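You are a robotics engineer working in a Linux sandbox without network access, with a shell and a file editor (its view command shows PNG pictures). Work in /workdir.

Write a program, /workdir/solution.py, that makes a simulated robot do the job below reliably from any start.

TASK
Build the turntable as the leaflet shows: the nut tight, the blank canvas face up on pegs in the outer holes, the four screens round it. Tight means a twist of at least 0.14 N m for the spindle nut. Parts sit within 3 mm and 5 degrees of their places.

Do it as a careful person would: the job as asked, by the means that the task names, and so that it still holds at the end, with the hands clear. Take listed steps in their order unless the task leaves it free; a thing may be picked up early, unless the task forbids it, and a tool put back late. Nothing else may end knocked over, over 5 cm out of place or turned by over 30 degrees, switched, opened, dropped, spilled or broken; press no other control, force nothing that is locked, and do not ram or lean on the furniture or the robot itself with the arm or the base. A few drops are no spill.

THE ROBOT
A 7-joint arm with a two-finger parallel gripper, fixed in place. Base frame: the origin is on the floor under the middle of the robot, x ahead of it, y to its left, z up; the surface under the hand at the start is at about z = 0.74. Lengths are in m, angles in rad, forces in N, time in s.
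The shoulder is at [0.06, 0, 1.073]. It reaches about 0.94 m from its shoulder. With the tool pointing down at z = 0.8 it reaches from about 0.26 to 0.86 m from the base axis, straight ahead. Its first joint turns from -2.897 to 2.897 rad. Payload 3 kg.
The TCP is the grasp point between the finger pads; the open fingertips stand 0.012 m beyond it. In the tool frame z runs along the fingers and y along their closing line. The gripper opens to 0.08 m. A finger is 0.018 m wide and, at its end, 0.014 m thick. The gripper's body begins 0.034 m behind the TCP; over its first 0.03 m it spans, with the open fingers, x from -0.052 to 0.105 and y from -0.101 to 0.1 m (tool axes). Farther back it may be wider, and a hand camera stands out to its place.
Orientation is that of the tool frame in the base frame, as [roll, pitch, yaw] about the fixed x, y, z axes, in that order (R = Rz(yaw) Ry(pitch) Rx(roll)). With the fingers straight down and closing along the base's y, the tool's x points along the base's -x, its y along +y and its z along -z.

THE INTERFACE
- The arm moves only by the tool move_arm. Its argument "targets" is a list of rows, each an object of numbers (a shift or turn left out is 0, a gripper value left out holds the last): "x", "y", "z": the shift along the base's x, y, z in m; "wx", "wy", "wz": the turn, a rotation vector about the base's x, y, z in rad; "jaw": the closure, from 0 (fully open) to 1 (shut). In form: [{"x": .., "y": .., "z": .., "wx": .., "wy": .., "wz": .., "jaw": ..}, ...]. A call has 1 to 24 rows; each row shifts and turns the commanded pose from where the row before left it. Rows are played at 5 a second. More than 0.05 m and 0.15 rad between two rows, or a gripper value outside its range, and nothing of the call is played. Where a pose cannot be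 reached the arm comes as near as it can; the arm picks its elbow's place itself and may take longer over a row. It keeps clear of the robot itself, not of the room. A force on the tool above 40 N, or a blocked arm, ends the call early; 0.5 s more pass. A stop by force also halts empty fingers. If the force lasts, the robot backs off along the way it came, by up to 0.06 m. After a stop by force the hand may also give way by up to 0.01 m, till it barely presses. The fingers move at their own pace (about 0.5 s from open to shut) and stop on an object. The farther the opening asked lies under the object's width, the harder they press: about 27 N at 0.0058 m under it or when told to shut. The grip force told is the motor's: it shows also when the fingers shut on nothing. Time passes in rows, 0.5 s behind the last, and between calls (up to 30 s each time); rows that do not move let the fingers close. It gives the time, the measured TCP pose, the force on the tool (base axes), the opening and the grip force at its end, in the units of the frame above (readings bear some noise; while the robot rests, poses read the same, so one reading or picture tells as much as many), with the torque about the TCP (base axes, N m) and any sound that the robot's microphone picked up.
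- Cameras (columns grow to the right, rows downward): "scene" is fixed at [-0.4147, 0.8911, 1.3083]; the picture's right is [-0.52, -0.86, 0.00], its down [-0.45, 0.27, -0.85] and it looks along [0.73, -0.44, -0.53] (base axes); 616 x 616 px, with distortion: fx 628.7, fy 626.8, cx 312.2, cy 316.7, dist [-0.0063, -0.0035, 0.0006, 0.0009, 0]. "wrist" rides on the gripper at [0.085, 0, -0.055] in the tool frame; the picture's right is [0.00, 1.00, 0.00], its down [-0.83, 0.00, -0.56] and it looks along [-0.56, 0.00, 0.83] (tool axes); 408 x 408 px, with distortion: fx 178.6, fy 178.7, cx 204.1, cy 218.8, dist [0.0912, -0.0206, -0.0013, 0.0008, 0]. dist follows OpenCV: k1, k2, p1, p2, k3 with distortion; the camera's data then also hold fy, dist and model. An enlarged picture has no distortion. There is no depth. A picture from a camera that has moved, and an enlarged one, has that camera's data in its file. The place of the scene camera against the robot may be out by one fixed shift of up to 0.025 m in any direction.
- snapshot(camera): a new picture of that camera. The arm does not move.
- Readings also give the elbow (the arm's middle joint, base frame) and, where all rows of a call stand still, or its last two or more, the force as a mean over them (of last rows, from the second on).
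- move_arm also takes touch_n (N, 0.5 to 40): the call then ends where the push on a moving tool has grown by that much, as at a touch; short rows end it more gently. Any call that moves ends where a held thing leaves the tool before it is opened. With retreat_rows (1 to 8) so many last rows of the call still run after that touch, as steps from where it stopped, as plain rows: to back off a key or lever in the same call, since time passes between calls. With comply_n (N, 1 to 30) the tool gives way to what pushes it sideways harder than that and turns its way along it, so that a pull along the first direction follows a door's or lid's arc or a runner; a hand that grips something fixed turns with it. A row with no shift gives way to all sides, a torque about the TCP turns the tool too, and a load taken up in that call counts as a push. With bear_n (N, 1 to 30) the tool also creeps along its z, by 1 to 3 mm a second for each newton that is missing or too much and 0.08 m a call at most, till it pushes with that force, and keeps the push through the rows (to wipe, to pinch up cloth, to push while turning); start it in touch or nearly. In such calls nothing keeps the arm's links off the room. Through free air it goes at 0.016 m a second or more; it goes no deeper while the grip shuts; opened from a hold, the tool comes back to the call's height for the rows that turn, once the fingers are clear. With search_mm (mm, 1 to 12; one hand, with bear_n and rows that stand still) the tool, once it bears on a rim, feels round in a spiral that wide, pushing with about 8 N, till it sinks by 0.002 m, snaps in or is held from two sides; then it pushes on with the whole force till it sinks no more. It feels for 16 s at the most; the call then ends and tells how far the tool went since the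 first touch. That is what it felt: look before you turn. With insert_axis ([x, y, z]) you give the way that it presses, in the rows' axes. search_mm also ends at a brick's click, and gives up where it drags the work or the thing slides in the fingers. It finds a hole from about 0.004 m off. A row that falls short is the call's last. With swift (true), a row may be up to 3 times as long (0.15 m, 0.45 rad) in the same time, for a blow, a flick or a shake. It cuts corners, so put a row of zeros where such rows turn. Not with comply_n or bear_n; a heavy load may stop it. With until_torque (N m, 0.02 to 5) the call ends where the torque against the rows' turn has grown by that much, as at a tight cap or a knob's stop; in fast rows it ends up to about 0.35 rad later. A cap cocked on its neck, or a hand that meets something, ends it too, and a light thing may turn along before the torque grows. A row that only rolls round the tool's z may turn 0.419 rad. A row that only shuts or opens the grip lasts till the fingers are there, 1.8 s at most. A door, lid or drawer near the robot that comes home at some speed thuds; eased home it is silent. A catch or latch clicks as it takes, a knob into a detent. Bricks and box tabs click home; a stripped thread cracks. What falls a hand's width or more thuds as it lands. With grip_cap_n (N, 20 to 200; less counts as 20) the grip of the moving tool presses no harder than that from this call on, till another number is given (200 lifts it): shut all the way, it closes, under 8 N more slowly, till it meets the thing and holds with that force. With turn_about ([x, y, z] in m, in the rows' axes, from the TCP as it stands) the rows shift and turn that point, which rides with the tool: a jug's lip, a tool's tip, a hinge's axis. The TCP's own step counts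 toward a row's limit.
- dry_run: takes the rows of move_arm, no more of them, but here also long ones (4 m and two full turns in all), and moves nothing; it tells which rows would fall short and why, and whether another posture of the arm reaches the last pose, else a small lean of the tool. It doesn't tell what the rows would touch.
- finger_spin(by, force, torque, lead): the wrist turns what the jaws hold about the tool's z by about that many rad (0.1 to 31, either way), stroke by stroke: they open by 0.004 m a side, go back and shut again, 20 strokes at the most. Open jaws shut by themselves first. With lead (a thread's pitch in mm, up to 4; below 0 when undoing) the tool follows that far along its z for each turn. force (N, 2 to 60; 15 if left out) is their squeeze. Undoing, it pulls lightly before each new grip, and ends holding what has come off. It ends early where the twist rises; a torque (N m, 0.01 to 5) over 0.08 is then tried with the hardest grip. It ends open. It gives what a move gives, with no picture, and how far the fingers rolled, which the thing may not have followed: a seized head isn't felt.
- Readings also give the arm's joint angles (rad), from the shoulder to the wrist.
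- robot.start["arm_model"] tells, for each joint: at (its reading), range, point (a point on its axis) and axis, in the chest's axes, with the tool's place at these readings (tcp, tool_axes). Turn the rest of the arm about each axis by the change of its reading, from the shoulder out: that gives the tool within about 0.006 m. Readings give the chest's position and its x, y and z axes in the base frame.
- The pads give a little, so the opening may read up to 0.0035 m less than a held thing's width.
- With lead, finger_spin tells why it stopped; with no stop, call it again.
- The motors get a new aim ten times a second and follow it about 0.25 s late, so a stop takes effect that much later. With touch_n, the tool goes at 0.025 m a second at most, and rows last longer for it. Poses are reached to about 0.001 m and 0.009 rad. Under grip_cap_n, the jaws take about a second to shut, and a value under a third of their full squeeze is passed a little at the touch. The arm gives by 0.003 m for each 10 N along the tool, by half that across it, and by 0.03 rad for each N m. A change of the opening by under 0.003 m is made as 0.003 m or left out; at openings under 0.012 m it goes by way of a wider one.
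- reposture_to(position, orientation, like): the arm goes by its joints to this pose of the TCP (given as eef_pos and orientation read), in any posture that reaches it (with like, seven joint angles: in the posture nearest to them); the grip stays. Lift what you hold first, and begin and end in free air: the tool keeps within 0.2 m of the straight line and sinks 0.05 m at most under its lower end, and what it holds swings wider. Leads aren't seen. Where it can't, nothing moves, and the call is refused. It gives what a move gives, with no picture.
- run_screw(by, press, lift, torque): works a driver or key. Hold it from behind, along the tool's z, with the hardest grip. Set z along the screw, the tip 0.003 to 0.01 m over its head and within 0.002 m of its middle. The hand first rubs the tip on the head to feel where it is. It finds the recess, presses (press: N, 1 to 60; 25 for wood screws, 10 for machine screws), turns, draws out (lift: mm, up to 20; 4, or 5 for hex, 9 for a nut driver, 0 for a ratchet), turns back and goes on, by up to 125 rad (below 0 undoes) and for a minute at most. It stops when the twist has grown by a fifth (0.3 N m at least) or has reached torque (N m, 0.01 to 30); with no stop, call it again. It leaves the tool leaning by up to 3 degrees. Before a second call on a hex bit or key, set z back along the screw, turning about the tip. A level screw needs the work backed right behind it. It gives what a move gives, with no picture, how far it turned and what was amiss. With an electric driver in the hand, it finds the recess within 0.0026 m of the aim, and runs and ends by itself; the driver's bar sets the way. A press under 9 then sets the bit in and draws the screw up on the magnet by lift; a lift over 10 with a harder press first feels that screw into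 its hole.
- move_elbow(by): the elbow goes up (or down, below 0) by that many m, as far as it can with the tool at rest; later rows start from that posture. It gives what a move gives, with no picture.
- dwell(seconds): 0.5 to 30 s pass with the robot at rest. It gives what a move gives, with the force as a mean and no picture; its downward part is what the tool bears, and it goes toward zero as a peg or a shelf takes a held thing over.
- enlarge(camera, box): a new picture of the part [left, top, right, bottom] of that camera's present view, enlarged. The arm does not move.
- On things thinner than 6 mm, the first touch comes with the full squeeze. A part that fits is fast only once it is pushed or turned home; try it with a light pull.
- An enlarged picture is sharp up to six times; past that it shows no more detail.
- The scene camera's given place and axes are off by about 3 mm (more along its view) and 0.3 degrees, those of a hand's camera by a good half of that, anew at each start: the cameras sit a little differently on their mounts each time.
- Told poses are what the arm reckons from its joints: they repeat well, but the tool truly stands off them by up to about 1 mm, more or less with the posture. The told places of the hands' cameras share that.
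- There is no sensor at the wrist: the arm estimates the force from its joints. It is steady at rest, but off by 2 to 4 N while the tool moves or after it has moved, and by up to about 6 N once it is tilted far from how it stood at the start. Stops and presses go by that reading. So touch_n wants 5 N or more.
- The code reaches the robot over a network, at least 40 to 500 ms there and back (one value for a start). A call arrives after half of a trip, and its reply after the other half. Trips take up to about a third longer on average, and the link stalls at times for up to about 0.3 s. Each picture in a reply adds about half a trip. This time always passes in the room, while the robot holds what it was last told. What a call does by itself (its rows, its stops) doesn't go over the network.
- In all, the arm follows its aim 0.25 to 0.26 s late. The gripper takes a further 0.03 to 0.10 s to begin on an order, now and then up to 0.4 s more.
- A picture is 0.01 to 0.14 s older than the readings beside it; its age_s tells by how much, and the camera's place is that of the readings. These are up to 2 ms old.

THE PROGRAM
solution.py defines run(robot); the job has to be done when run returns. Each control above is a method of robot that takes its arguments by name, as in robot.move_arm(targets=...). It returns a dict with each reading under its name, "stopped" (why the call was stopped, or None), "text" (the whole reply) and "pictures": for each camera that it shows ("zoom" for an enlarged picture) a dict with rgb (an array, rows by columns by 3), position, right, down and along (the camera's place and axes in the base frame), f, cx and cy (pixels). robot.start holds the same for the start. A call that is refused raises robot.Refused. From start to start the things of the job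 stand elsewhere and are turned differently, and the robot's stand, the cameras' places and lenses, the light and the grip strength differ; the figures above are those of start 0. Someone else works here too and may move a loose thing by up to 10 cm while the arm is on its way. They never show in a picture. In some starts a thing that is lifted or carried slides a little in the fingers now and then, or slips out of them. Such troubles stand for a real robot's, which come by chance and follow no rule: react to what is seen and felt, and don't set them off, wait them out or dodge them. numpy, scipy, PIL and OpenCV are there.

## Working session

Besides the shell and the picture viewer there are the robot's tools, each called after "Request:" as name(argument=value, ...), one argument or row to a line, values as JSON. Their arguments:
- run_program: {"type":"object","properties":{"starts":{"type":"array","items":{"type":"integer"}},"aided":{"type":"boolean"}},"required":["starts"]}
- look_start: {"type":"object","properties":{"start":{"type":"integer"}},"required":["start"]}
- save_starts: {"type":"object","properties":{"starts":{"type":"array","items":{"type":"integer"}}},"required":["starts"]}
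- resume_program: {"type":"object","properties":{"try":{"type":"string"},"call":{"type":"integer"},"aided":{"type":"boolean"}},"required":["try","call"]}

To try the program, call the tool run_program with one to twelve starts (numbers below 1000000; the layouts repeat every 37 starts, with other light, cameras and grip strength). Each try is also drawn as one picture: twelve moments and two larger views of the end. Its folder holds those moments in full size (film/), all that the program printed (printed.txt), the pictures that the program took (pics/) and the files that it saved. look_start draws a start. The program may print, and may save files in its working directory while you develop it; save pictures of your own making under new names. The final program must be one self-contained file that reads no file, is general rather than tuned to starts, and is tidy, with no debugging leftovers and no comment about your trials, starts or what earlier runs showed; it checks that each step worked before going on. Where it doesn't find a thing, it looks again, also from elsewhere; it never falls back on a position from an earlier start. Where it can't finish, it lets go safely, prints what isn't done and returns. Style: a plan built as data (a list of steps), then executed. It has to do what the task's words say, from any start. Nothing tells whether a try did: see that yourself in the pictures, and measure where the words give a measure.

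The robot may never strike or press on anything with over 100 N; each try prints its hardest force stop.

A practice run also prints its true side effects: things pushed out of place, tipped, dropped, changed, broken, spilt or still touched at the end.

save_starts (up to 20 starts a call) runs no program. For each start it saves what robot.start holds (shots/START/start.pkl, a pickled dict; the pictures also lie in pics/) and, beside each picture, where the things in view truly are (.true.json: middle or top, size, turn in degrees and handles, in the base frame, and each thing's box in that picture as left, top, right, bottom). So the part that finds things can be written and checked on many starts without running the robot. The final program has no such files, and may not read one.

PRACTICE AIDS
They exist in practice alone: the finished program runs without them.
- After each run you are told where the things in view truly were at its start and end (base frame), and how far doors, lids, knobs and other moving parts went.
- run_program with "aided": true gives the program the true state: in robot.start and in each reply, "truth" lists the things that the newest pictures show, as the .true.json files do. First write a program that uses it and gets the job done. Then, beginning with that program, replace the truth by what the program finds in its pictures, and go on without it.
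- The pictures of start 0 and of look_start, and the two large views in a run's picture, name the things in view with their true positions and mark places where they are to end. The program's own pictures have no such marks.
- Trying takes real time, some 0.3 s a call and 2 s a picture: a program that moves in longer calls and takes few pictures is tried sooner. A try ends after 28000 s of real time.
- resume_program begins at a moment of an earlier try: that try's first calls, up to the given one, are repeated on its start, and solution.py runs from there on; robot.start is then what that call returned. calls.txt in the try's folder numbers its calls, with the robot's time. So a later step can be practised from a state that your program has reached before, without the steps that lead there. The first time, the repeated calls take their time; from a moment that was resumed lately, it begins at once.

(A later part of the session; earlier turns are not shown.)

```bash
cd /workdir && cat src/e_arm.py src/f_planning.py
```

```text
# ---------------------------------------------------------------- the arm

class Chain:
    """The arm's kinematics, for many postures at a time."""

    def __init__(self, start):
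        model, chest = start["arm_model"], from_axes(*start["chest axes"], start["chest position"])
        self.zero, (self.low, self.high) = np.array(model["at"]), np.transpose(model["range"])
        self.points, self.axes = carry(chest, model["point"]), unit(model["axis"] @ chest[:3, :3].T)
        self.home = chest @ from_axes(*model["tool_axes"], model["tcp"])
        self.skew = np.array([np.cross(np.eye(3), axis) for axis in self.axes])
        self.shoulder = self.points[0]

    def forward(self, q):
        """The tool's poses, and a point and the axis of each joint."""
        angle = (np.atleast_2d(q) - self.zero)[..., None, None]
        links = np.tile(np.eye(4), (len(angle), 7, 1, 1))
        links[..., :3, :3] += np.sin(angle) * self.skew + (1 - np.cos(angle)) * (self.skew @ self.skew)
        links[..., :3, 3] = self.points - (links[..., :3, :3] @ self.points[..., None])[..., 0]
        for k in range(1, 7):
            links[:, k] = links[:, k - 1] @ links[:, k]
        points = (links[..., :3, :3] @ self.points[..., None])[..., 0] + links[..., :3, 3]
        return links[:, -1] @ self.home, points, (links[..., :3, :3] @ self.axes[..., None])[..., 0]

    def strain(self, q):
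        """Grows near the joints' limits, with the arm stretched and with the elbow swung out."""
        off = (2 * q - self.low - self.high) / (self.high - self.low)
        return (off ** 8).sum(-1) * 2 + 0.25 * q[..., 2] ** 2 + 3 * np.maximum(0.95 - q[..., 3], 0) ** 2

    def solve(self, targets, seeds, rounds=40, relax=True):
        """Postures that reach the targets, found from the seeds; rows of NaN where there is none."""
        q = np.array(seeds, float, ndmin=2)
        targets = np.broadcast_to(targets, (len(q), 4, 4))
        for k in range(rounds):
            tool, points, axes = self.forward(q)
            wrong = Rotation.from_matrix(targets[:, :3, :3] @ tool[:, :3, :3].transpose(0, 2, 1)).as_rotvec()
            error = np.c_[targets[:, :3, 3] - tool[:, :3, 3], 0.3 * wrong]
            ways = np.concatenate([np.cross(axes, tool[:, None, :3, 3] - points), 0.3 * axes], 2)
            back = ways @ np.linalg.inv(ways.transpose(0, 2, 1) @ ways + 2e-4 * np.eye(6))
            step = (back @ error[..., None])[..., 0]
            if relax and k < rounds - 8:
                ease = np.clip((self.strain(q)[:, None] - self.strain(q[:, None] + 0.01 * np.eye(7))) * 25, -0.2, 0.2)
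                step += ease - (back @ (ease[:, None] @ ways).transpose(0, 2, 1))[..., 0]
            step *= np.minimum(1, 0.4 / (np.abs(step).max(1, keepdims=True) + 1e-9))
            q = np.clip(q + step, self.low + 0.07, self.high - 0.07)
        q[(np.linalg.norm(error, axis=1) > 0.5 * MM) | (q[:, 3] < 0.6)] = np.nan
        return q

    def postures(self, target, near):
        """The different postures that reach the target, the easiest first."""
        wrist = carry(target, (0, 0, -0.2)) - self.shoulder
        facing = np.arctan2(wrist[1], wrist[0])
        seeds = [(facing, 0.3, 0, 1.9, roll, 1.3, spin) for roll in (-1.6, 0, 1.6) for spin in (-2.9, -0.8, 1.3)]
        q = self.solve(target, [near, *seeds])
        q = q[~np.isnan(q[:, 0]) & (np.abs(q[:, 2]) < 1.3)]
        q = q[np.argsort(self.strain(q) + 0.03 * np.abs(q - near).sum(1))]
        return [a for k, a in enumerate(q) if all(np.abs(a - b).max() > 0.6 for b in q[:k])]


def tool_pose(reply):
    T = shift(*reply["eef_pos"])
    T[:3, :3] = Rotation.from_euler("xyz", reply["orientation"]).as_matrix()
    return T


def row(a, b, share=1.0):
    """The row that leads a share of the way from pose a to pose b."""
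    step = share * np.r_[at(b) - at(a), untwist(b @ inv(a))[3:]]
    return dict(zip(("x", "y", "z", "wx", "wy", "wz"), step.tolist()))


def closure(opening):
    return float(np.clip(1 - opening / 0.08, 0, 1))


class Arm:
    """Moves and pictures; every move starts from the measured pose, with rise added to its told height."""

    def __init__(self, robot):
        self.robot, self.chain, self.reply = robot, Chain(robot.start), robot.start
        self.tool, self.rise = tool_pose(robot.start), 0.0
        self.lens = robot.snapshot(camera="wrist")["pictures"]["wrist"]
        self.mount, self.error = inv(self.tool) @ camera_pose(self.lens), np.eye(4)

    @property
    def joints(self):
        return np.array(self.reply["joint angles"])

    @property
    def width(self):
        return self.reply["width"]

    def note(self, reply):
        self.reply, self.tool = reply, shift(z=self.rise) @ tool_pose(reply)
        return reply["stopped"]

    def correct_height(self, change):
        self.rise += change
        self.tool = shift(z=change) @ self.tool

    def play(self, rows, **options):
        """Plays rows; tells why they were cut short, if they were."""
        for first in range(0, len(rows), 24):
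            stopped = self.note(self.robot.move_arm(targets=rows[first:first + 24], **options))
            if stopped:
                return stopped
        return None

    def rows(self, poses, speed):
        """Rows that lead from the present pose through the poses, in straight lines."""
        rows = []
        for a, b in zip([self.tool, *poses], poses):
            length = max(np.linalg.norm(at(b) - at(a)), np.linalg.norm(untwist(b @ inv(a))[3:]) / 3)
            count = 1 + int(length * 5 / speed)
            rows += [row(a, b, 1 / count)] * count
        return rows

    def move(self, *poses, speed=0.12, **options):
        return self.play([*self.rows(poses, speed), {}], **options)

    def follow(self, way, **options):
        """Moves through (pose, opening) pairs that lie close together, with the jaws in step."""
        poses = [self.tool, *[pose for pose, _ in way]]
        rows = [{**row(a, b), "jaw": closure(opening)} for a, (b, opening) in zip(poses, way)]
        stopped = self.play([*rows, {}], **options)
        if stopped:
            raise Trouble("the hand was " + stopped)

    def go(self, target, within=3 * MM, **options):
        """Moves through free air to the target, and takes out what the joints' friction leaves."""
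        for _ in range(5):
            off = untwist(inv(self.tool) @ target)
            if np.linalg.norm(off[:3]) < within and np.linalg.norm(off[3:]) < 0.003 + 6 * within:
                return
            slight = np.linalg.norm(off[:3]) < 1.5 * MM and np.linalg.norm(off[3:]) < 0.015
            stopped = self.move(self.tool @ twist(0.6 * off) if slight else target, **options)
            if stopped:
                raise Trouble("the hand was " + stopped)
        if np.linalg.norm(at(self.tool) - at(target)) > max(within, 4 * MM):
            raise Trouble("the hand does not get to its place")

    def swing(self, posture):
        """Goes to the posture along a straight line in the joints' space."""
        start = self.joints
        for share in np.linspace(0, 1, 2 + int(np.abs(posture - start).max() / 1.2))[1:]:
            q = start + share * (posture - start)
            T = self.chain.forward(q)[0][0]
            try:
                stopped = self.note(self.robot.reposture_to(
                    position=at(T).tolist(), orientation=Rotation.from_matrix(T[:3, :3]).as_euler("xyz").tolist(),
                    like=q.tolist()))
            except self.robot.Refused:
                between = self.chain.forward(np.linspace(self.joints, q, 9)[1:])[0]
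                stopped = self.move(*between, speed=0.2)
            if stopped:
                raise Trouble("the arm was " + stopped)

    def jaws(self, opening, **options):
        self.play([{"jaw": closure(opening)}] * 2, **options)

    def crop(self, middle, size):
        """An enlarged picture of a square of the wrist camera's view."""
        full = len(self.lens["rgb"])
        size = int(np.clip(size, full / 6, full))
        left, top = np.clip(np.subtract(middle, size / 2), 0, full - size).astype(int).tolist()
        data = self.robot.enlarge(camera="wrist", box=[left, top, left + size, top + size])["pictures"]["zoom"]
        self.tool = shift(z=self.rise) @ camera_pose(data) @ inv(self.mount)
        return Picture(data, self.tool, self.mount, self.width, self.error)

    def picture(self, points, margin=8 * MM):
        """A picture, enlarged as far as it still shows the points."""
        local = carry(inv(self.tool @ self.error @ self.mount), (np.reshape(points, (-1, 1, 3))
                      + margin * np.r_[np.eye(3), -np.eye(3)]).reshape(-1, 3))
        rays = np.clip(local[:, :2] / np.maximum(local[:, 2:], 1e-3), -1.3, 1.3)
        squared = (rays ** 2).sum(1, keepdims=True)
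        bend = 1 + self.lens["dist"][0] * squared + self.lens["dist"][1] * squared ** 2
        pixels = np.clip(self.lens["f"] * rays * bend + (self.lens["cx"], self.lens["cy"]), 0, len(self.lens["rgb"]))
        return self.crop((pixels.min(0) + pixels.max(0)) / 2, np.ptp(pixels, axis=0).max())

    def finger_pictures(self):
        pictures = []
        for opening in (0.03, 0.08):
            self.jaws(opening)
            self.play([{}])
            pictures += [self.picture(carry(self.tool, (0, side * (opening / 2 + 0.006), 0.002)), 0.02) for side in (-1, 1)]
        return pictures

    def tiles(self):
        """Enlarged pictures that together show all in front of the fingers."""
        third = len(self.lens["rgb"]) / 3
        return [self.crop(middle, third) for middle in grid((0.5, 1.5, 2.5), (0.5, 1.4)) * third]


# ---------------------------------------------------------------- planning

# Boxes round the hand in the tool's frame, mirrored in y; those of a finger count from its pad.
JAW = np.array([[(-9.5, 9.5), (0, 14.5), (-6, 12)], [(-9.5, 9.5), (7, 20), (-12.5, -7)],
                [(-10.5, 10.5), (10, 27), (-34, -12.5)]]) * MM
BODY = np.array([[(-33, 33), (0, 103), (-128, -33)], [(-53, -32), (0, 20), (-82, -34)],
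                 [(32, 60), (0, 14), (-128, -62)], [(60, 117), (0, 22), (-97, -54)],
                 [(82, 103), (0, 22), (-60, -44)]]) * MM
RISE = np.outer((0, 6, 14, 26, 45, 70), UP) * MM
HOVER = 0.1


@dataclass(eq=False)
class Grip:
    """The tool's pose in a thing's frame, the jaws' openings on it and round it, and its drawback."""
    pose: np.ndarray
    width: float
    opening: float
    cost: float = 0.0


@dataclass(eq=False)
class Stance:
    """One way for the arm to hold a thing at a pose; posture is that above it."""
    cost: float
    pose: np.ndarray
    posture: np.ndarray
    goal: int


def low_grip(lean, x=0.0, clear=2 * MM):
    """The tool's pose with the lowest corner of its pads just clear of a thing's underside."""
    height = clear + 12 * MM * np.cos(lean) + 9.5 * MM * abs(np.sin(lean))
    return pointing_down((x - 3 * MM * np.sin(lean), 0, height), 0, lean)


def peg_grip(lean):
    """Keeps the pads clear of the arm when the peg is seated, and of the table when it lies."""
    c, s = abs(np.cos(lean)), abs(np.sin(lean))
    aside = 12 * s + 9.5 * c - 10 if s > 0.6 else 3 * s
    return pointing_down(np.array([-np.sign(lean) * aside, 0, 12 * c + 9.5 * s - 7.3]) * MM, 0, lean)


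def screen_grip(lean, past):
    """Off the middle of the top edge, so far that the camera looks down past the screen's end."""
    return pointing_down(np.array([101 * np.cos(33 * DEG - lean) - 116 - past, 0, 95]) * MM, 0, lean)


def grips_for(thing):
    leans = np.array([0, 12, -12, 22, -22, 32, -42]) * DEG
    if thing.shape is PEG:
        leans = np.r_[leans, np.array([45, 50, -62, -68, 70, 90, -90]) * DEG]
        poses = [(peg_grip(a), abs(a) * 2) for a in leans]
    elif thing.shape in (YELLOW, ORANGE):
        poses = [(low_grip(a, x * MM), abs(a) * 3 + abs(x + 30) / 60) for a in leans for x in (-42, 42, -66, 66)]
    elif thing.shape is HUB:
        poses = [(turn(z=(45 + off) * DEG) @ low_grip(a, clear=7 * MM), abs(a) * 3 + (off / 22) ** 2)
                 for a in leans for off in (0, -12, 12, -30, 30, 45)]
    elif thing.shape is SCREEN:
        grips = [Grip(screen_grip(a * DEG, past), 3 * MM, 15 * MM, abs(a) / 15 + past / 12)
                 for a in (0, 8, -8, 16, -16) for past in (15, 35, 55)]
        return sorted(grips, key=lambda grip: grip.cost)
    else:
        poses = [(low_grip(a, clear=(3 if thing.shape is NUT else 2) * MM), abs(a) * 3) for a in leans]
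    width = np.ptp(thing.shape.corners[:, 1])
    grips = [Grip(pose, width, width + room * MM, cost + extra) for pose, cost in poses for room, extra in ((12, 0), (6, 1.2))]
    return sorted(grips, key=lambda grip: grip.cost)


def turns_of(thing):
    """The turns about its own axis that leave a thing as it is."""
    period = kind_of(thing.name).period
    return [turn(z=yaw) for yaw in np.arange(0, 2 * np.pi - 0.01, period or 15 * DEG)]


class Room:
    """What the arm has to keep clear of."""

    def __init__(self, chain, things):
        self.chain = chain
        self.cloud = np.concatenate([np.zeros((1, 3)), *[carry(t.pose, t.shape.skin) for t in things]])
        self.tree = cKDTree(self.cloud)

    def hand_gaps(self, tools, width, opening, sweep=RISE):
        """For each pose, the gaps of the hand's boxes to things and to the table, while it sweeps."""
        boxes = np.r_[JAW + np.array([(0, 0), (width / 2, opening / 2), (0, 0)]), BODY]
        corners = np.concatenate([grid(x, (-y[1], y[1]), z) for x, y, z in boxes])
        low, high = np.float32(boxes).transpose(2, 0, 1)[:, :, :, None]
        gaps = []
        for tool in tools:
            lowest = carry(tool, corners)[:, 2].reshape(len(boxes), -1).min(1) - TABLE
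            near = self.cloud[self.tree.query_ball_point(carry(tool, (0.02, 0, -0.06)), 0.16)] if lowest.min() > 0 else []
            local = np.float32(carry(inv(tool), (np.reshape(near, (-1, 1, 3)) - sweep).reshape(-1, 3)))
            local[:, 1] = np.abs(local[:, 1])
            local = local[(local[:, 2] < 0.03) & ((local[:, 2] < -0.015) | (np.abs(local[:, 0]) < 0.03))].T.copy()
            outside = np.maximum(np.maximum(low - local, local - high), 0)
            gap = np.sqrt((outside ** 2).sum(1).min(1, initial=1))
            gaps.append(np.minimum(gap, np.where((lowest > MM) & (np.arange(len(boxes)) == 0), 1, lowest)))
        return np.array(gaps)

    def link_gaps(self, postures):
        """For each posture, the gap that wrist and forearm leave."""
        tools, points, _ = self.chain.forward(postures)
        line = np.stack([*[tools[:, :3, 3] - back * tools[:, :3, 2] for back in (0.14, 0.22)], points[:, 5], points[:, 3]], 1)
        balls = np.concatenate([line[:, :-1] + s * np.diff(line, axis=1) for s in np.arange(0, 1, 0.2)], 1)
        return (np.minimum(self.tree.query(balls)[0], balls[..., 2] - TABLE) - np.tile((50, 60, 65), 5) * MM).min(1)

    def passes(self, postures, opening, load):
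        """Whether the arm can go through the postures with its load (points in the tool's frame)."""
        tools = self.chain.forward(postures)[0]
        points = np.concatenate([carry(tool, load) for tool in tools])
        gaps = (self.tree.query(points)[0], points[:, 2] - TABLE, self.link_gaps(postures),
                self.hand_gaps(tools, 0, opening, RISE[:1]))
        return min(gap.min(initial=1) for gap in gaps) > 18 * MM

    def reach(self, tools, near):
        """What it costs to pass through the poses, and the posture at the first of them."""
        for q in self.chain.postures(tools[-1], near):
            way = self.chain.solve(np.array(tools), [q] * len(tools), relax=False)
            if not np.isnan(way).any() and np.abs(way - q).max() < 0.9 and self.link_gaps(way).min() > 5 * MM:
                return self.chain.strain(way).max() + 0.1 * np.abs(way[0] - near).sum(), way[0]
        return np.inf, None

    def stance(self, goals, turns, grip, near, sweep=RISE, limit=np.inf):
        """The best way to hold a thing at one of the goals, if one costs less than the limit."""
        poses = [goal @ T for goal in goals for T in turns]
        tools = np.array([pose @ grip.pose for pose in poses])
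        costs = crowding(self.hand_gaps(tools, grip.width, grip.opening, sweep)) + 30 * tools[:, 2, 1] ** 2
        best = None
        for k in np.argsort(costs, kind="stable"):
            if costs[k] < limit:
                cost, posture = self.reach([shift(z=HOVER) @ tools[k], tools[k]], near)
                if costs[k] + cost < limit:
                    best, limit = Stance(costs[k] + cost, poses[k], posture, k // len(turns)), costs[k] + cost - 0.25
        return best

    def way_out(self, thing):
        """The slide that frees a thing from under a neighbour before it is lifted."""
        if thing.shape is SCREEN or thing.astray:
            return np.zeros(3)
        skin = carry(thing.pose, thing.shape.skin)
        above = cKDTree(self.cloud[self.cloud[:, 2] > skin[:, 2].min() + 2 * MM])
        slides = [np.zeros(3)] + [carry(turn(z=a * DEG), (far * MM, 0, 0)) for far in (5, 10, 15) for a in range(0, 360, 30)]
        gaps = np.array([above.query(skin + slide + RISE[:, None], distance_upper_bound=6 * MM)[0].min() for slide in slides])
        merit = np.minimum(gaps, 6 * MM) - np.linalg.norm(slides, axis=1) / 4 - (gaps < 3 * MM)
        return slides[merit.argmax() if gaps[0] < 3 * MM <= gaps.max() else 0]

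    def transfer(self, thing, goals, near, grips=None):
        """The best grip for taking a thing to one of the goals, with the stances at both ends."""
        turns, best, limit = turns_of(thing), None, 30.0
        sweep = np.r_[RISE, RISE + self.way_out(thing)]
        sweep = np.unique(sweep, axis=0)
        for grip in grips or grips_for(thing):
            if grip.cost < limit:
                take = self.stance([thing.pose], turns, grip, near, sweep, limit - grip.cost)
                put = take and self.stance(goals, turns, grip, take.posture, RISE, limit - grip.cost - take.cost)
                if put:
                    best, limit = (grip, take, put), grip.cost + take.cost + put.cost - 0.5
        return best


def crowding(gaps):
    """A cost for each row of gaps: 0 where there is room, infinite where the hand does not fit."""
    return np.where(gaps.min(-1) < 1.2 * MM, np.inf, (np.maximum(0, 1 - gaps / (9 * MM)) ** 3 * 6).sum(-1))
```

```bash
cd /workdir && cat src/g_handling.py
```

```text
# ---------------------------------------------------------------- looking, taking and putting

FINE = 0.55 * MM
PEGS = [f"peg {k}" for k in (1, 2, 3, 4)]
SCREENS = [f"screen {k}" for k in (1, 2, 3, 4)]
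PARTS = ["yellow arm", "orange arm", "hub", "slide ring", "nut", "collar", *PEGS]


@dataclass
class Load:
    """What the hand holds: the grip as last seen, and where the thing was taken from."""
    thing: Thing
    grip: Grip
    source: np.ndarray


def corners(thing):
    return carry(thing.pose, thing.shape.corners)


def extent(thing):
    """What a close picture takes in: a screen's near end, and so much round the nut that its lobes blur."""
    if thing.shape is SCREEN:
        return carry(thing.pose, np.r_[box((-135, -30), (0,), (0,)), box((-115, -30), (0,), (105,))])
    return carry(thing.pose, thing.shape.corners * ((3.2, 3.2, 1) if thing.shape is NUT else 1))


def differ(a, b, period, within=8 * MM):
    """Whether two poses of a thing differ by more than a survey can tell."""
    turned = abs(wrap(yaw_of(a) - yaw_of(b), period)) if period else np.linalg.norm(a[:3, 2] - b[:3, 2])
    return np.linalg.norm(at(a) - at(b)) > within or turned > 8 * DEG


class Worker:
    """Knows where things are, and moves them."""

    def __init__(self, robot):
        self.arm, self.failures = Arm(robot), (Trouble, ValueError, robot.Refused)
        self.things, self.mounted = {}, []
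        self.load = self.survey = None
        self.errand, self.left_at = ("", []), at(self.arm.tool)

    def holds(self):
        """Whether the fingers are still kept apart by the load."""
        width = self.load.grip.width
        return self.arm.width > max(width - 6 * MM, width / 3)

    def check_hold(self):
        if not self.holds():
            raise Trouble(f"the {self.load.thing.name} has left the fingers")

    def unload(self, rest):
        """Notes that the hand is empty, and where the thing should now be."""
        self.load.thing.pose, self.load, self.left_at = rest, None, at(rest)

    def others(self, *apart):
        return [t for t in self.things.values() if t not in (*apart, self.load and self.load.thing)]

    def picture(self, points, margin=8 * MM):
        """A picture of the points that knows what the load hides."""
        picture = self.arm.picture(points, margin)
        if self.load:
            picture.held = [Thing("load", self.load.thing.shape, picture.tool @ inv(self.load.grip.pose))]
        return picture

    def around(self, thing, within=0.12):
        return [t for t in self.others(thing) if t.shape is not SCREEN and distance(t, at(thing.pose)) < within]

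    def room(self, *apart):
        return Room(self.arm.chain, self.others(*apart))

    def turning(self):
        return [name for name in self.mounted if name not in ("base", "spindle", "nut", *SCREENS)]

    def group_of(self, thing):
        """The names of the things that go along with a thing."""
        racked = [name for name in SCREENS if name in self.things and name not in self.mounted]
        groups = self.turning(), self.mounted, ["canvas", "stand"]
        return next((group for group in groups if thing.name in group), [thing.name, *racked * (thing.shape is RACK)])

    def shift_all(self, names, change):
        for name in names:
            self.things[name].pose = change @ self.things[name].pose

    def travel(self, posture):
        """Goes to a posture, as low as the things on the way allow."""
        arm, load = self.arm, self.load
        room = self.room()
        points = carry(inv(load.grip.pose), load.thing.shape.skin[::5]) if load else np.zeros((1, 3))
        points = np.r_[points, points + (0, 0, 15 * MM)]
        ends = np.array([arm.joints, posture])
        tools, raised = arm.chain.forward(ends)[0], ends
        for level in tools[:, 2, 3].min() + np.arange(0, 0.3, 0.03):
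            higher = arm.chain.solve(np.array([shift(z=max(level - T[2, 3], 0)) @ T for T in tools]), raised, relax=False)
            raised = np.where(np.isnan(higher), raised, higher)
            if room.passes(np.linspace(*raised, 4 + int(np.ptp(raised, axis=0).max() * 12)), arm.width, points):
                break
        else:
            raise Trouble("there is no free way for the arm")
        arm.go(moved_to(arm.tool, at(arm.tool) + at(arm.chain.forward(raised[0])[0][0]) - at(tools[0])))
        arm.swing(raised[1])
        arm.go(tools[1], 10 * MM)

    def visit(self, *tools):
        """Goes to the easiest of the tool's poses."""
        room = self.room()
        free = [T for T, gaps in zip(tools, room.hand_gaps(tools, 0, 0.08)) if gaps.min() > 20 * MM]
        cost, posture = min((room.reach([T], self.arm.joints) for T in free), key=lambda r: r[0], default=(0, None))
        if posture is None:
            raise Trouble("the hand cannot get to where it would look from")
        self.travel(posture)
        self.arm.play([{}])

    def look_down(self, height=0.19):
        """Brings the hand over the middle of the turntable."""
        base = self.things["base"].pose
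        self.visit(*[base @ pointing_down((0, 0, height), k * np.pi / 2) for k in range(4)])

    def look_over_table(self, offset=0.0):
        """Finds the base and all that is not yet mounted; offset turns the views to look from elsewhere."""
        pictures, azimuths = [], np.array([95, 52, 9, -34]) * DEG + offset
        for azimuth in azimuths[::1 if self.arm.joints[0] > 0.5 else -1]:
            above = moved_to(flat(0, 0, 0, azimuth), (*self.arm.chain.shoulder[:2], TABLE + 0.455))
            self.visit(pointing_down(carry(above, (0.45, 0, 0)), azimuth))
            pictures += self.arm.tiles()
        self.survey = Survey(pictures)
        self.find_turntable()
        self.find_parts()

    def find_turntable(self):
        base = self.survey.find("base", [])
        if base is None:
            raise Trouble("the base is not found")
        if not self.mounted:
            self.things.update(base=base, spindle=Thing("spindle", SPINDLE, base.pose))
            self.mounted = ["base", "spindle"]
        before = self.things["base"].pose
        if differ(base.pose, before, np.pi / 2):
            yaw = yaw_of(before) + wrap(yaw_of(base.pose) - yaw_of(before), np.pi / 2)
            self.shift_all(self.mounted, flat(*at(base.pose), yaw) @ inv(before))
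        cross = carry(base.pose, box((-70, 70), (-70, 70), (54,)))
        self.follow_turn(max(self.survey.showing(base), key=lambda picture: picture.sees(cross).sum()), 180)

    def find_parts(self):
        """The part of the errand is looked for last, as it may have fallen on the others."""
        before, (wanted, seats) = list(self.things.values()), self.errand
        names = [name for name in ("leaflet", "holder", "rack") if name not in self.things]
        names += [name for name in ("canvas", *PARTS) if name not in self.mounted]
        names.sort(key=lambda name: (family(name) == wanted, list(KINDS).index(family(name))))
        self.things = {name: t for name, t in self.things.items() if name not in names}
        for name in names:
            last = name == names[-1] and family(name) == wanted
            thing = self.survey.find(name, self.others(), seats * last, self.left_at)
            if thing:
                same = [t for t in before if t.shape is thing.shape and t.astray == thing.astray
                        and not differ(t.pose, thing.pose, kind_of(name).period, 6 * MM)]
                self.things[name] = replace([*same, thing][0], name=name)
        if "canvas" in self.things and "stand" not in self.things:
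            self.things["stand"] = Thing("stand", STAND, self.stand_pose())

    def stand_pose(self):
        """The stand under the canvas has its long side across the way from the base."""
        canvas = self.things["canvas"].pose
        x, y, _ = carry(inv(canvas), at(self.things["base"].pose))
        return canvas @ turn(z=np.pi / 2 * (abs(x) > abs(y)))

    def locate(self, thing, pictures, spread, within=0.0, least=0.3):
        """Measures a thing in close pictures, after a search within so far round it."""
        trials, others = [replace(thing)], self.around(thing)
        if within:
            trials.append(replace(thing))
            snap(trials[1], pictures, others, within, 3 * DEG * (spread[5] > 0.05), blur=3.5)
        shares = [fit_resting(trial, pictures, spread, others) for trial in trials]
        if max(shares) < least:
            raise Trouble(f"the {thing.name} is not where it was")
        self.shift_all(self.group_of(thing), trials[np.argmax(shares)].pose @ inv(thing.pose))

    def follow_turn(self, picture, span=42):
        """The cross spins freely: finds how far it has turned since it was last seen, up to span degrees."""
        axle, names, results = self.things["spindle"].pose, self.turning(), []
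        if names:
            self.shift_all(names, shift(*(at(axle) - at(self.things[names[0]].pose))[:2]))
        steps = np.linspace(-2 * MM, 2 * MM, 7)
        moves = grid(steps, steps, 0, 0, 0, np.linspace(-3, 3, 13) * DEG)
        for angle in np.arange(-span, span + 1, 6) * DEG:
            change = axle @ turn(z=angle) @ inv(axle)
            parts = [replace(self.things[name], pose=change @ self.things[name].pose) for name in names]
            scores = sum(scan(part, [picture], moves, axle, parts, 3) for part in parts if part.shape not in (RING, COLLAR))
            if np.any(scores):
                results.append((scores.max() * (0.87 - 0.02 * abs(angle) if angle else 1), angle + moves[scores.argmax(), 5]))
        self.shift_all(names, axle @ turn(z=max(results, default=(0, 0))[1]) @ inv(axle))

    def check_neighbours(self, thing):
        """Makes sure that the loose things round a thing still lie where they were seen."""
        near = [t for t in self.around(thing, 0.17) if t.name in PARTS and t.name not in self.mounted]
        picture = near and self.arm.picture(np.concatenate([corners(t) for t in near]))
        for other in near:
            if picture.sees(carry(other.pose, other.shape.skin), self.around(other)).mean() > 0.6:
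                self.locate(other, [picture], leeway(other), 6 * MM, least=0.22)

    def sight(self, thing, tool):
        """Measures a thing from two heights over the tool's pose at it; returns the pictures."""
        relative, pictures = inv(thing.pose) @ tool, []
        for height, within in ((HOVER, 8 * MM), (0.045, 2 * MM)):
            self.arm.go(shift(z=height) @ thing.pose @ relative, 10 * MM)
            pictures.append(self.arm.picture(extent(thing), 4 * MM + within))
            self.locate(thing, pictures[-1:], leeway(thing), within)
        self.locate(thing, pictures, leeway(thing))
        return pictures

    def approach(self, thing, grip, stance):
        """Looks at the thing closely, or at the rack for a screen, and brings the open fingers round it."""
        arm, thing.pose = self.arm, stance.pose
        arm.jaws(grip.opening)
        self.travel(stance.posture)
        self.check_neighbours(thing)
        pictures = self.sight(self.things["rack"] if thing.shape is SCREEN else thing, thing.pose @ grip.pose)
        if thing.shape is PEG and lies(thing):
            turn_cone_right(thing, pictures, self.around(thing))
            if thing.pose[:3, 2] @ stance.pose[:3, 2] < 0:
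                raise Trouble("the peg lies the other way round")
        tool = thing.pose @ grip.pose
        if self.room(thing).hand_gaps([tool], grip.width, grip.opening).min() < 0.3 * MM:
            raise Trouble(f"there is no room for the fingers at the {thing.name}")
        arm.go(shift(z=np.ptp(corners(thing)[:, 2]).clip(0.015, 0.03)) @ tool, FINE)
        arm.go(tool, FINE, speed=0.03, touch_n=8)

    def take(self, thing, grip, stance):
        """Grips a thing and lifts it."""
        self.approach(thing, grip, stance)
        arm, slide = self.arm, self.room(thing).way_out(thing)
        arm.jaws(0, grip_cap_n=40)
        if not max(grip.width - 5 * MM, grip.width / 3) < arm.width < grip.width + 2 * MM:
            raise Trouble(f"the fingers did not get the {thing.name}")
        along_pads = untwist(inv(thing.pose @ grip.pose) @ arm.tool) * (1, 0, 1, 0, 1, 0)
        self.load = Load(thing, replace(grip, pose=grip.pose @ twist(along_pads)), thing.pose)
        if slide.any():
            arm.go(shift(*slide + 0.7 * MM * UP) @ arm.tool, MM, speed=0.02, touch_n=10)
        lifted, rest = shift(z=0.03) @ arm.tool, shift(*slide) @ thing.pose
        arm.move(lifted, speed=0.05)
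        if self.see_load() > 7 * MM and self.let_down(rest):
            raise Trouble(f"the {thing.name} slid in the fingers")
        arm.go(lifted, speed=0.05)

    def let_down(self, rest):
        """Lowers the load as it hangs, and lets go if it gets down to the level of its rest."""
        load = self.load
        hanging, shape = self.arm.tool @ inv(load.grip.pose), load.thing.shape
        height = carry(hanging, shape.corners)[:, 2].min() - carry(rest, shape.corners)[:, 2].min()
        if self.lower(shift(z=-height) @ hanging, force=6) > 7 * MM:
            return False
        self.release(beneath(hanging, rest))
        return True

    def see_load(self):
        """Measures how the load sits in the fingers; returns how far it has slid."""
        arm, thing, grip = self.arm, self.load.thing, self.load.grip
        self.check_hold()
        shape = pinched_canvas(arm.width + 0.05 * MM) if thing.shape is CANVAS else thing.shape
        thing = Thing(thing.name, shape, arm.tool @ inv(grip.pose))
        picture = arm.picture(extent(thing))
        thing.pose = picture.tool @ inv(grip.pose)
        if find_in_hand(thing, picture) < 0.25:
            raise Trouble(f"the {thing.name} is not seen in the fingers")
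        before, grip.pose = grip.pose, inv(thing.pose) @ picture.tool
        return np.linalg.norm(at(grip.pose) - at(before))

    def bring(self, stance, entry, aim=None, aside=0.0):
        """Carries the load to just above its entry into a seat; returns the seat's pose.

        aim measures the seat in the pictures so far and returns its pose. A load that would hide
        the seat waits so far aside for the first of them.
        """
        arm, load, seat, pictures = self.arm, self.load, stance.pose, []
        self.travel(stance.posture)
        for height, offset in ((entry + 0.04, aside), (entry + 0.01, 0)):
            arm.go(shift(z=height) @ seat @ load.grip.pose @ shift(y=offset), MM)
            self.see_load()
            seat = aim(pictures) if aim else seat
        if self.room().hand_gaps([seat @ load.grip.pose], load.grip.width, load.grip.opening).min() < 0.1 * MM:
            raise Trouble(f"the {load.thing.name} has slid too far in the fingers")
        arm.go(shift(z=entry + 3 * MM) @ seat @ load.grip.pose, FINE, speed=0.025, touch_n=15)
        return seat

    def lower(self, seat, beyond=2.5 * MM, force=7):
        """Lowers the load till it touches; returns how far above the seat that is."""
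        self.arm.move(shift(z=-beyond) @ seat @ self.load.grip.pose, speed=0.02, touch_n=force)
        return self.height_over(seat)

    def height_over(self, seat):
        self.check_hold()
        return (self.arm.tool @ inv(self.load.grip.pose))[2, 3] - seat[2, 3]

    def release(self, rest):
        """Opens the fingers, at first only just, and backs off upward; rest is where the thing should then be."""
        arm, load = self.arm, self.load
        if load.thing.shape is not SCREEN:
            arm.jaws(load.grip.width + 2.5 * MM)
        arm.jaws(load.grip.opening)
        self.unload(rest)
        arm.go(shift(z=0.02) @ arm.tool, speed=0.05)
        arm.go(shift(z=0.035) @ arm.tool)

    def set_down(self, stance):
        """Puts the load on the table."""
        seat = self.bring(stance, 0.02)
        self.lower(seat, force=6)
        self.load.thing.astray = False
        self.release(seat)

    def put_back(self):
        """Lowers the load by feel where it came from."""
        arm, load = self.arm, self.load
        stance = self.room().stance([load.source], turns_of(load.thing), load.grip, arm.joints)
        seat = stance.pose if stance else shift(z=3 * MM) @ load.source
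        self.visit(shift(z=HOVER) @ seat @ load.grip.pose)
        arm.go(shift(z=0.04) @ seat @ load.grip.pose, FINE)
        self.lower(seat, force=6)
        self.release(seat)

    def move_aside(self, thing, suits):
        """Lays a thing on a free spot from which it can go on, as told by suits."""
        room, pose = self.room(thing), turn(z=yaw_of(thing.pose))
        if thing.shape is PEG and lies(thing):
            pose = turn(z=np.arctan2(thing.pose[1, 2], thing.pose[0, 2])) @ LYING
        level = TABLE - carry(pose, thing.shape.corners)[:, 2].min()
        yaws = np.arange(0, 2 * np.pi, np.pi / 4) if lies(thing) or thing.shape in (YELLOW, ORANGE) else [0]
        for spot in itertools.islice(self.survey.free_spots(self.others(thing), self.arm.chain.shoulder), 6):
            for yaw in sorted(yaws, key=lambda yaw: abs(wrap(yaw))):
                goal = moved_to(turn(z=yaw) @ pose, (*spot, level))
                laid = Thing(thing.name, thing.shape, goal)
                skin = carry(goal, thing.shape.skin)
                if room.tree.query(skin)[0].min() > 15 * MM and self.survey.on_table(skin) and suits(laid):
                    plan = room.transfer(thing, [goal], self.arm.joints)
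                    if plan:
                        self.take(thing, *plan[:2])
                        self.set_down(plan[2])
                        return True
        return False

    def stance_at(self, goals, thing, grip):
        stance = self.room(thing).stance(goals, turns_of(thing), grip, self.arm.joints)
        if not stance:
            raise Trouble(f"there is no way for the hand with the {thing.name}")
        return stance

    def fetch(self, thing, goals, grips=None):
        """Takes a thing so that it can go to one of the goals; returns the stance there."""
        def plan_for(candidate, *apart):
            return self.room(thing, *apart).transfer(candidate, goals, self.arm.joints, grips)

        if self.load:
            return self.stance_at(goals, thing, self.load.grip)
        for _ in range(3):
            plan = plan_for(thing)
            if plan:
                self.take(thing, *plan[:2])
                return plan[2]
            loose = [t for t in self.around(thing) if t.name in PARTS and t.name not in self.mounted]
            loose.sort(key=lambda t: distance(t, at(thing.pose)))
            can_take = self.room(thing).transfer(thing, [thing.pose], self.arm.joints)
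            if not (can_take and self.move_aside(thing, plan_for)
                    or any(self.move_aside(other, lambda laid: distance(laid, at(thing.pose)) > 0.08) for other in loose)):
                break
        raise Trouble(f"there is no way to take the {thing.name}")
```

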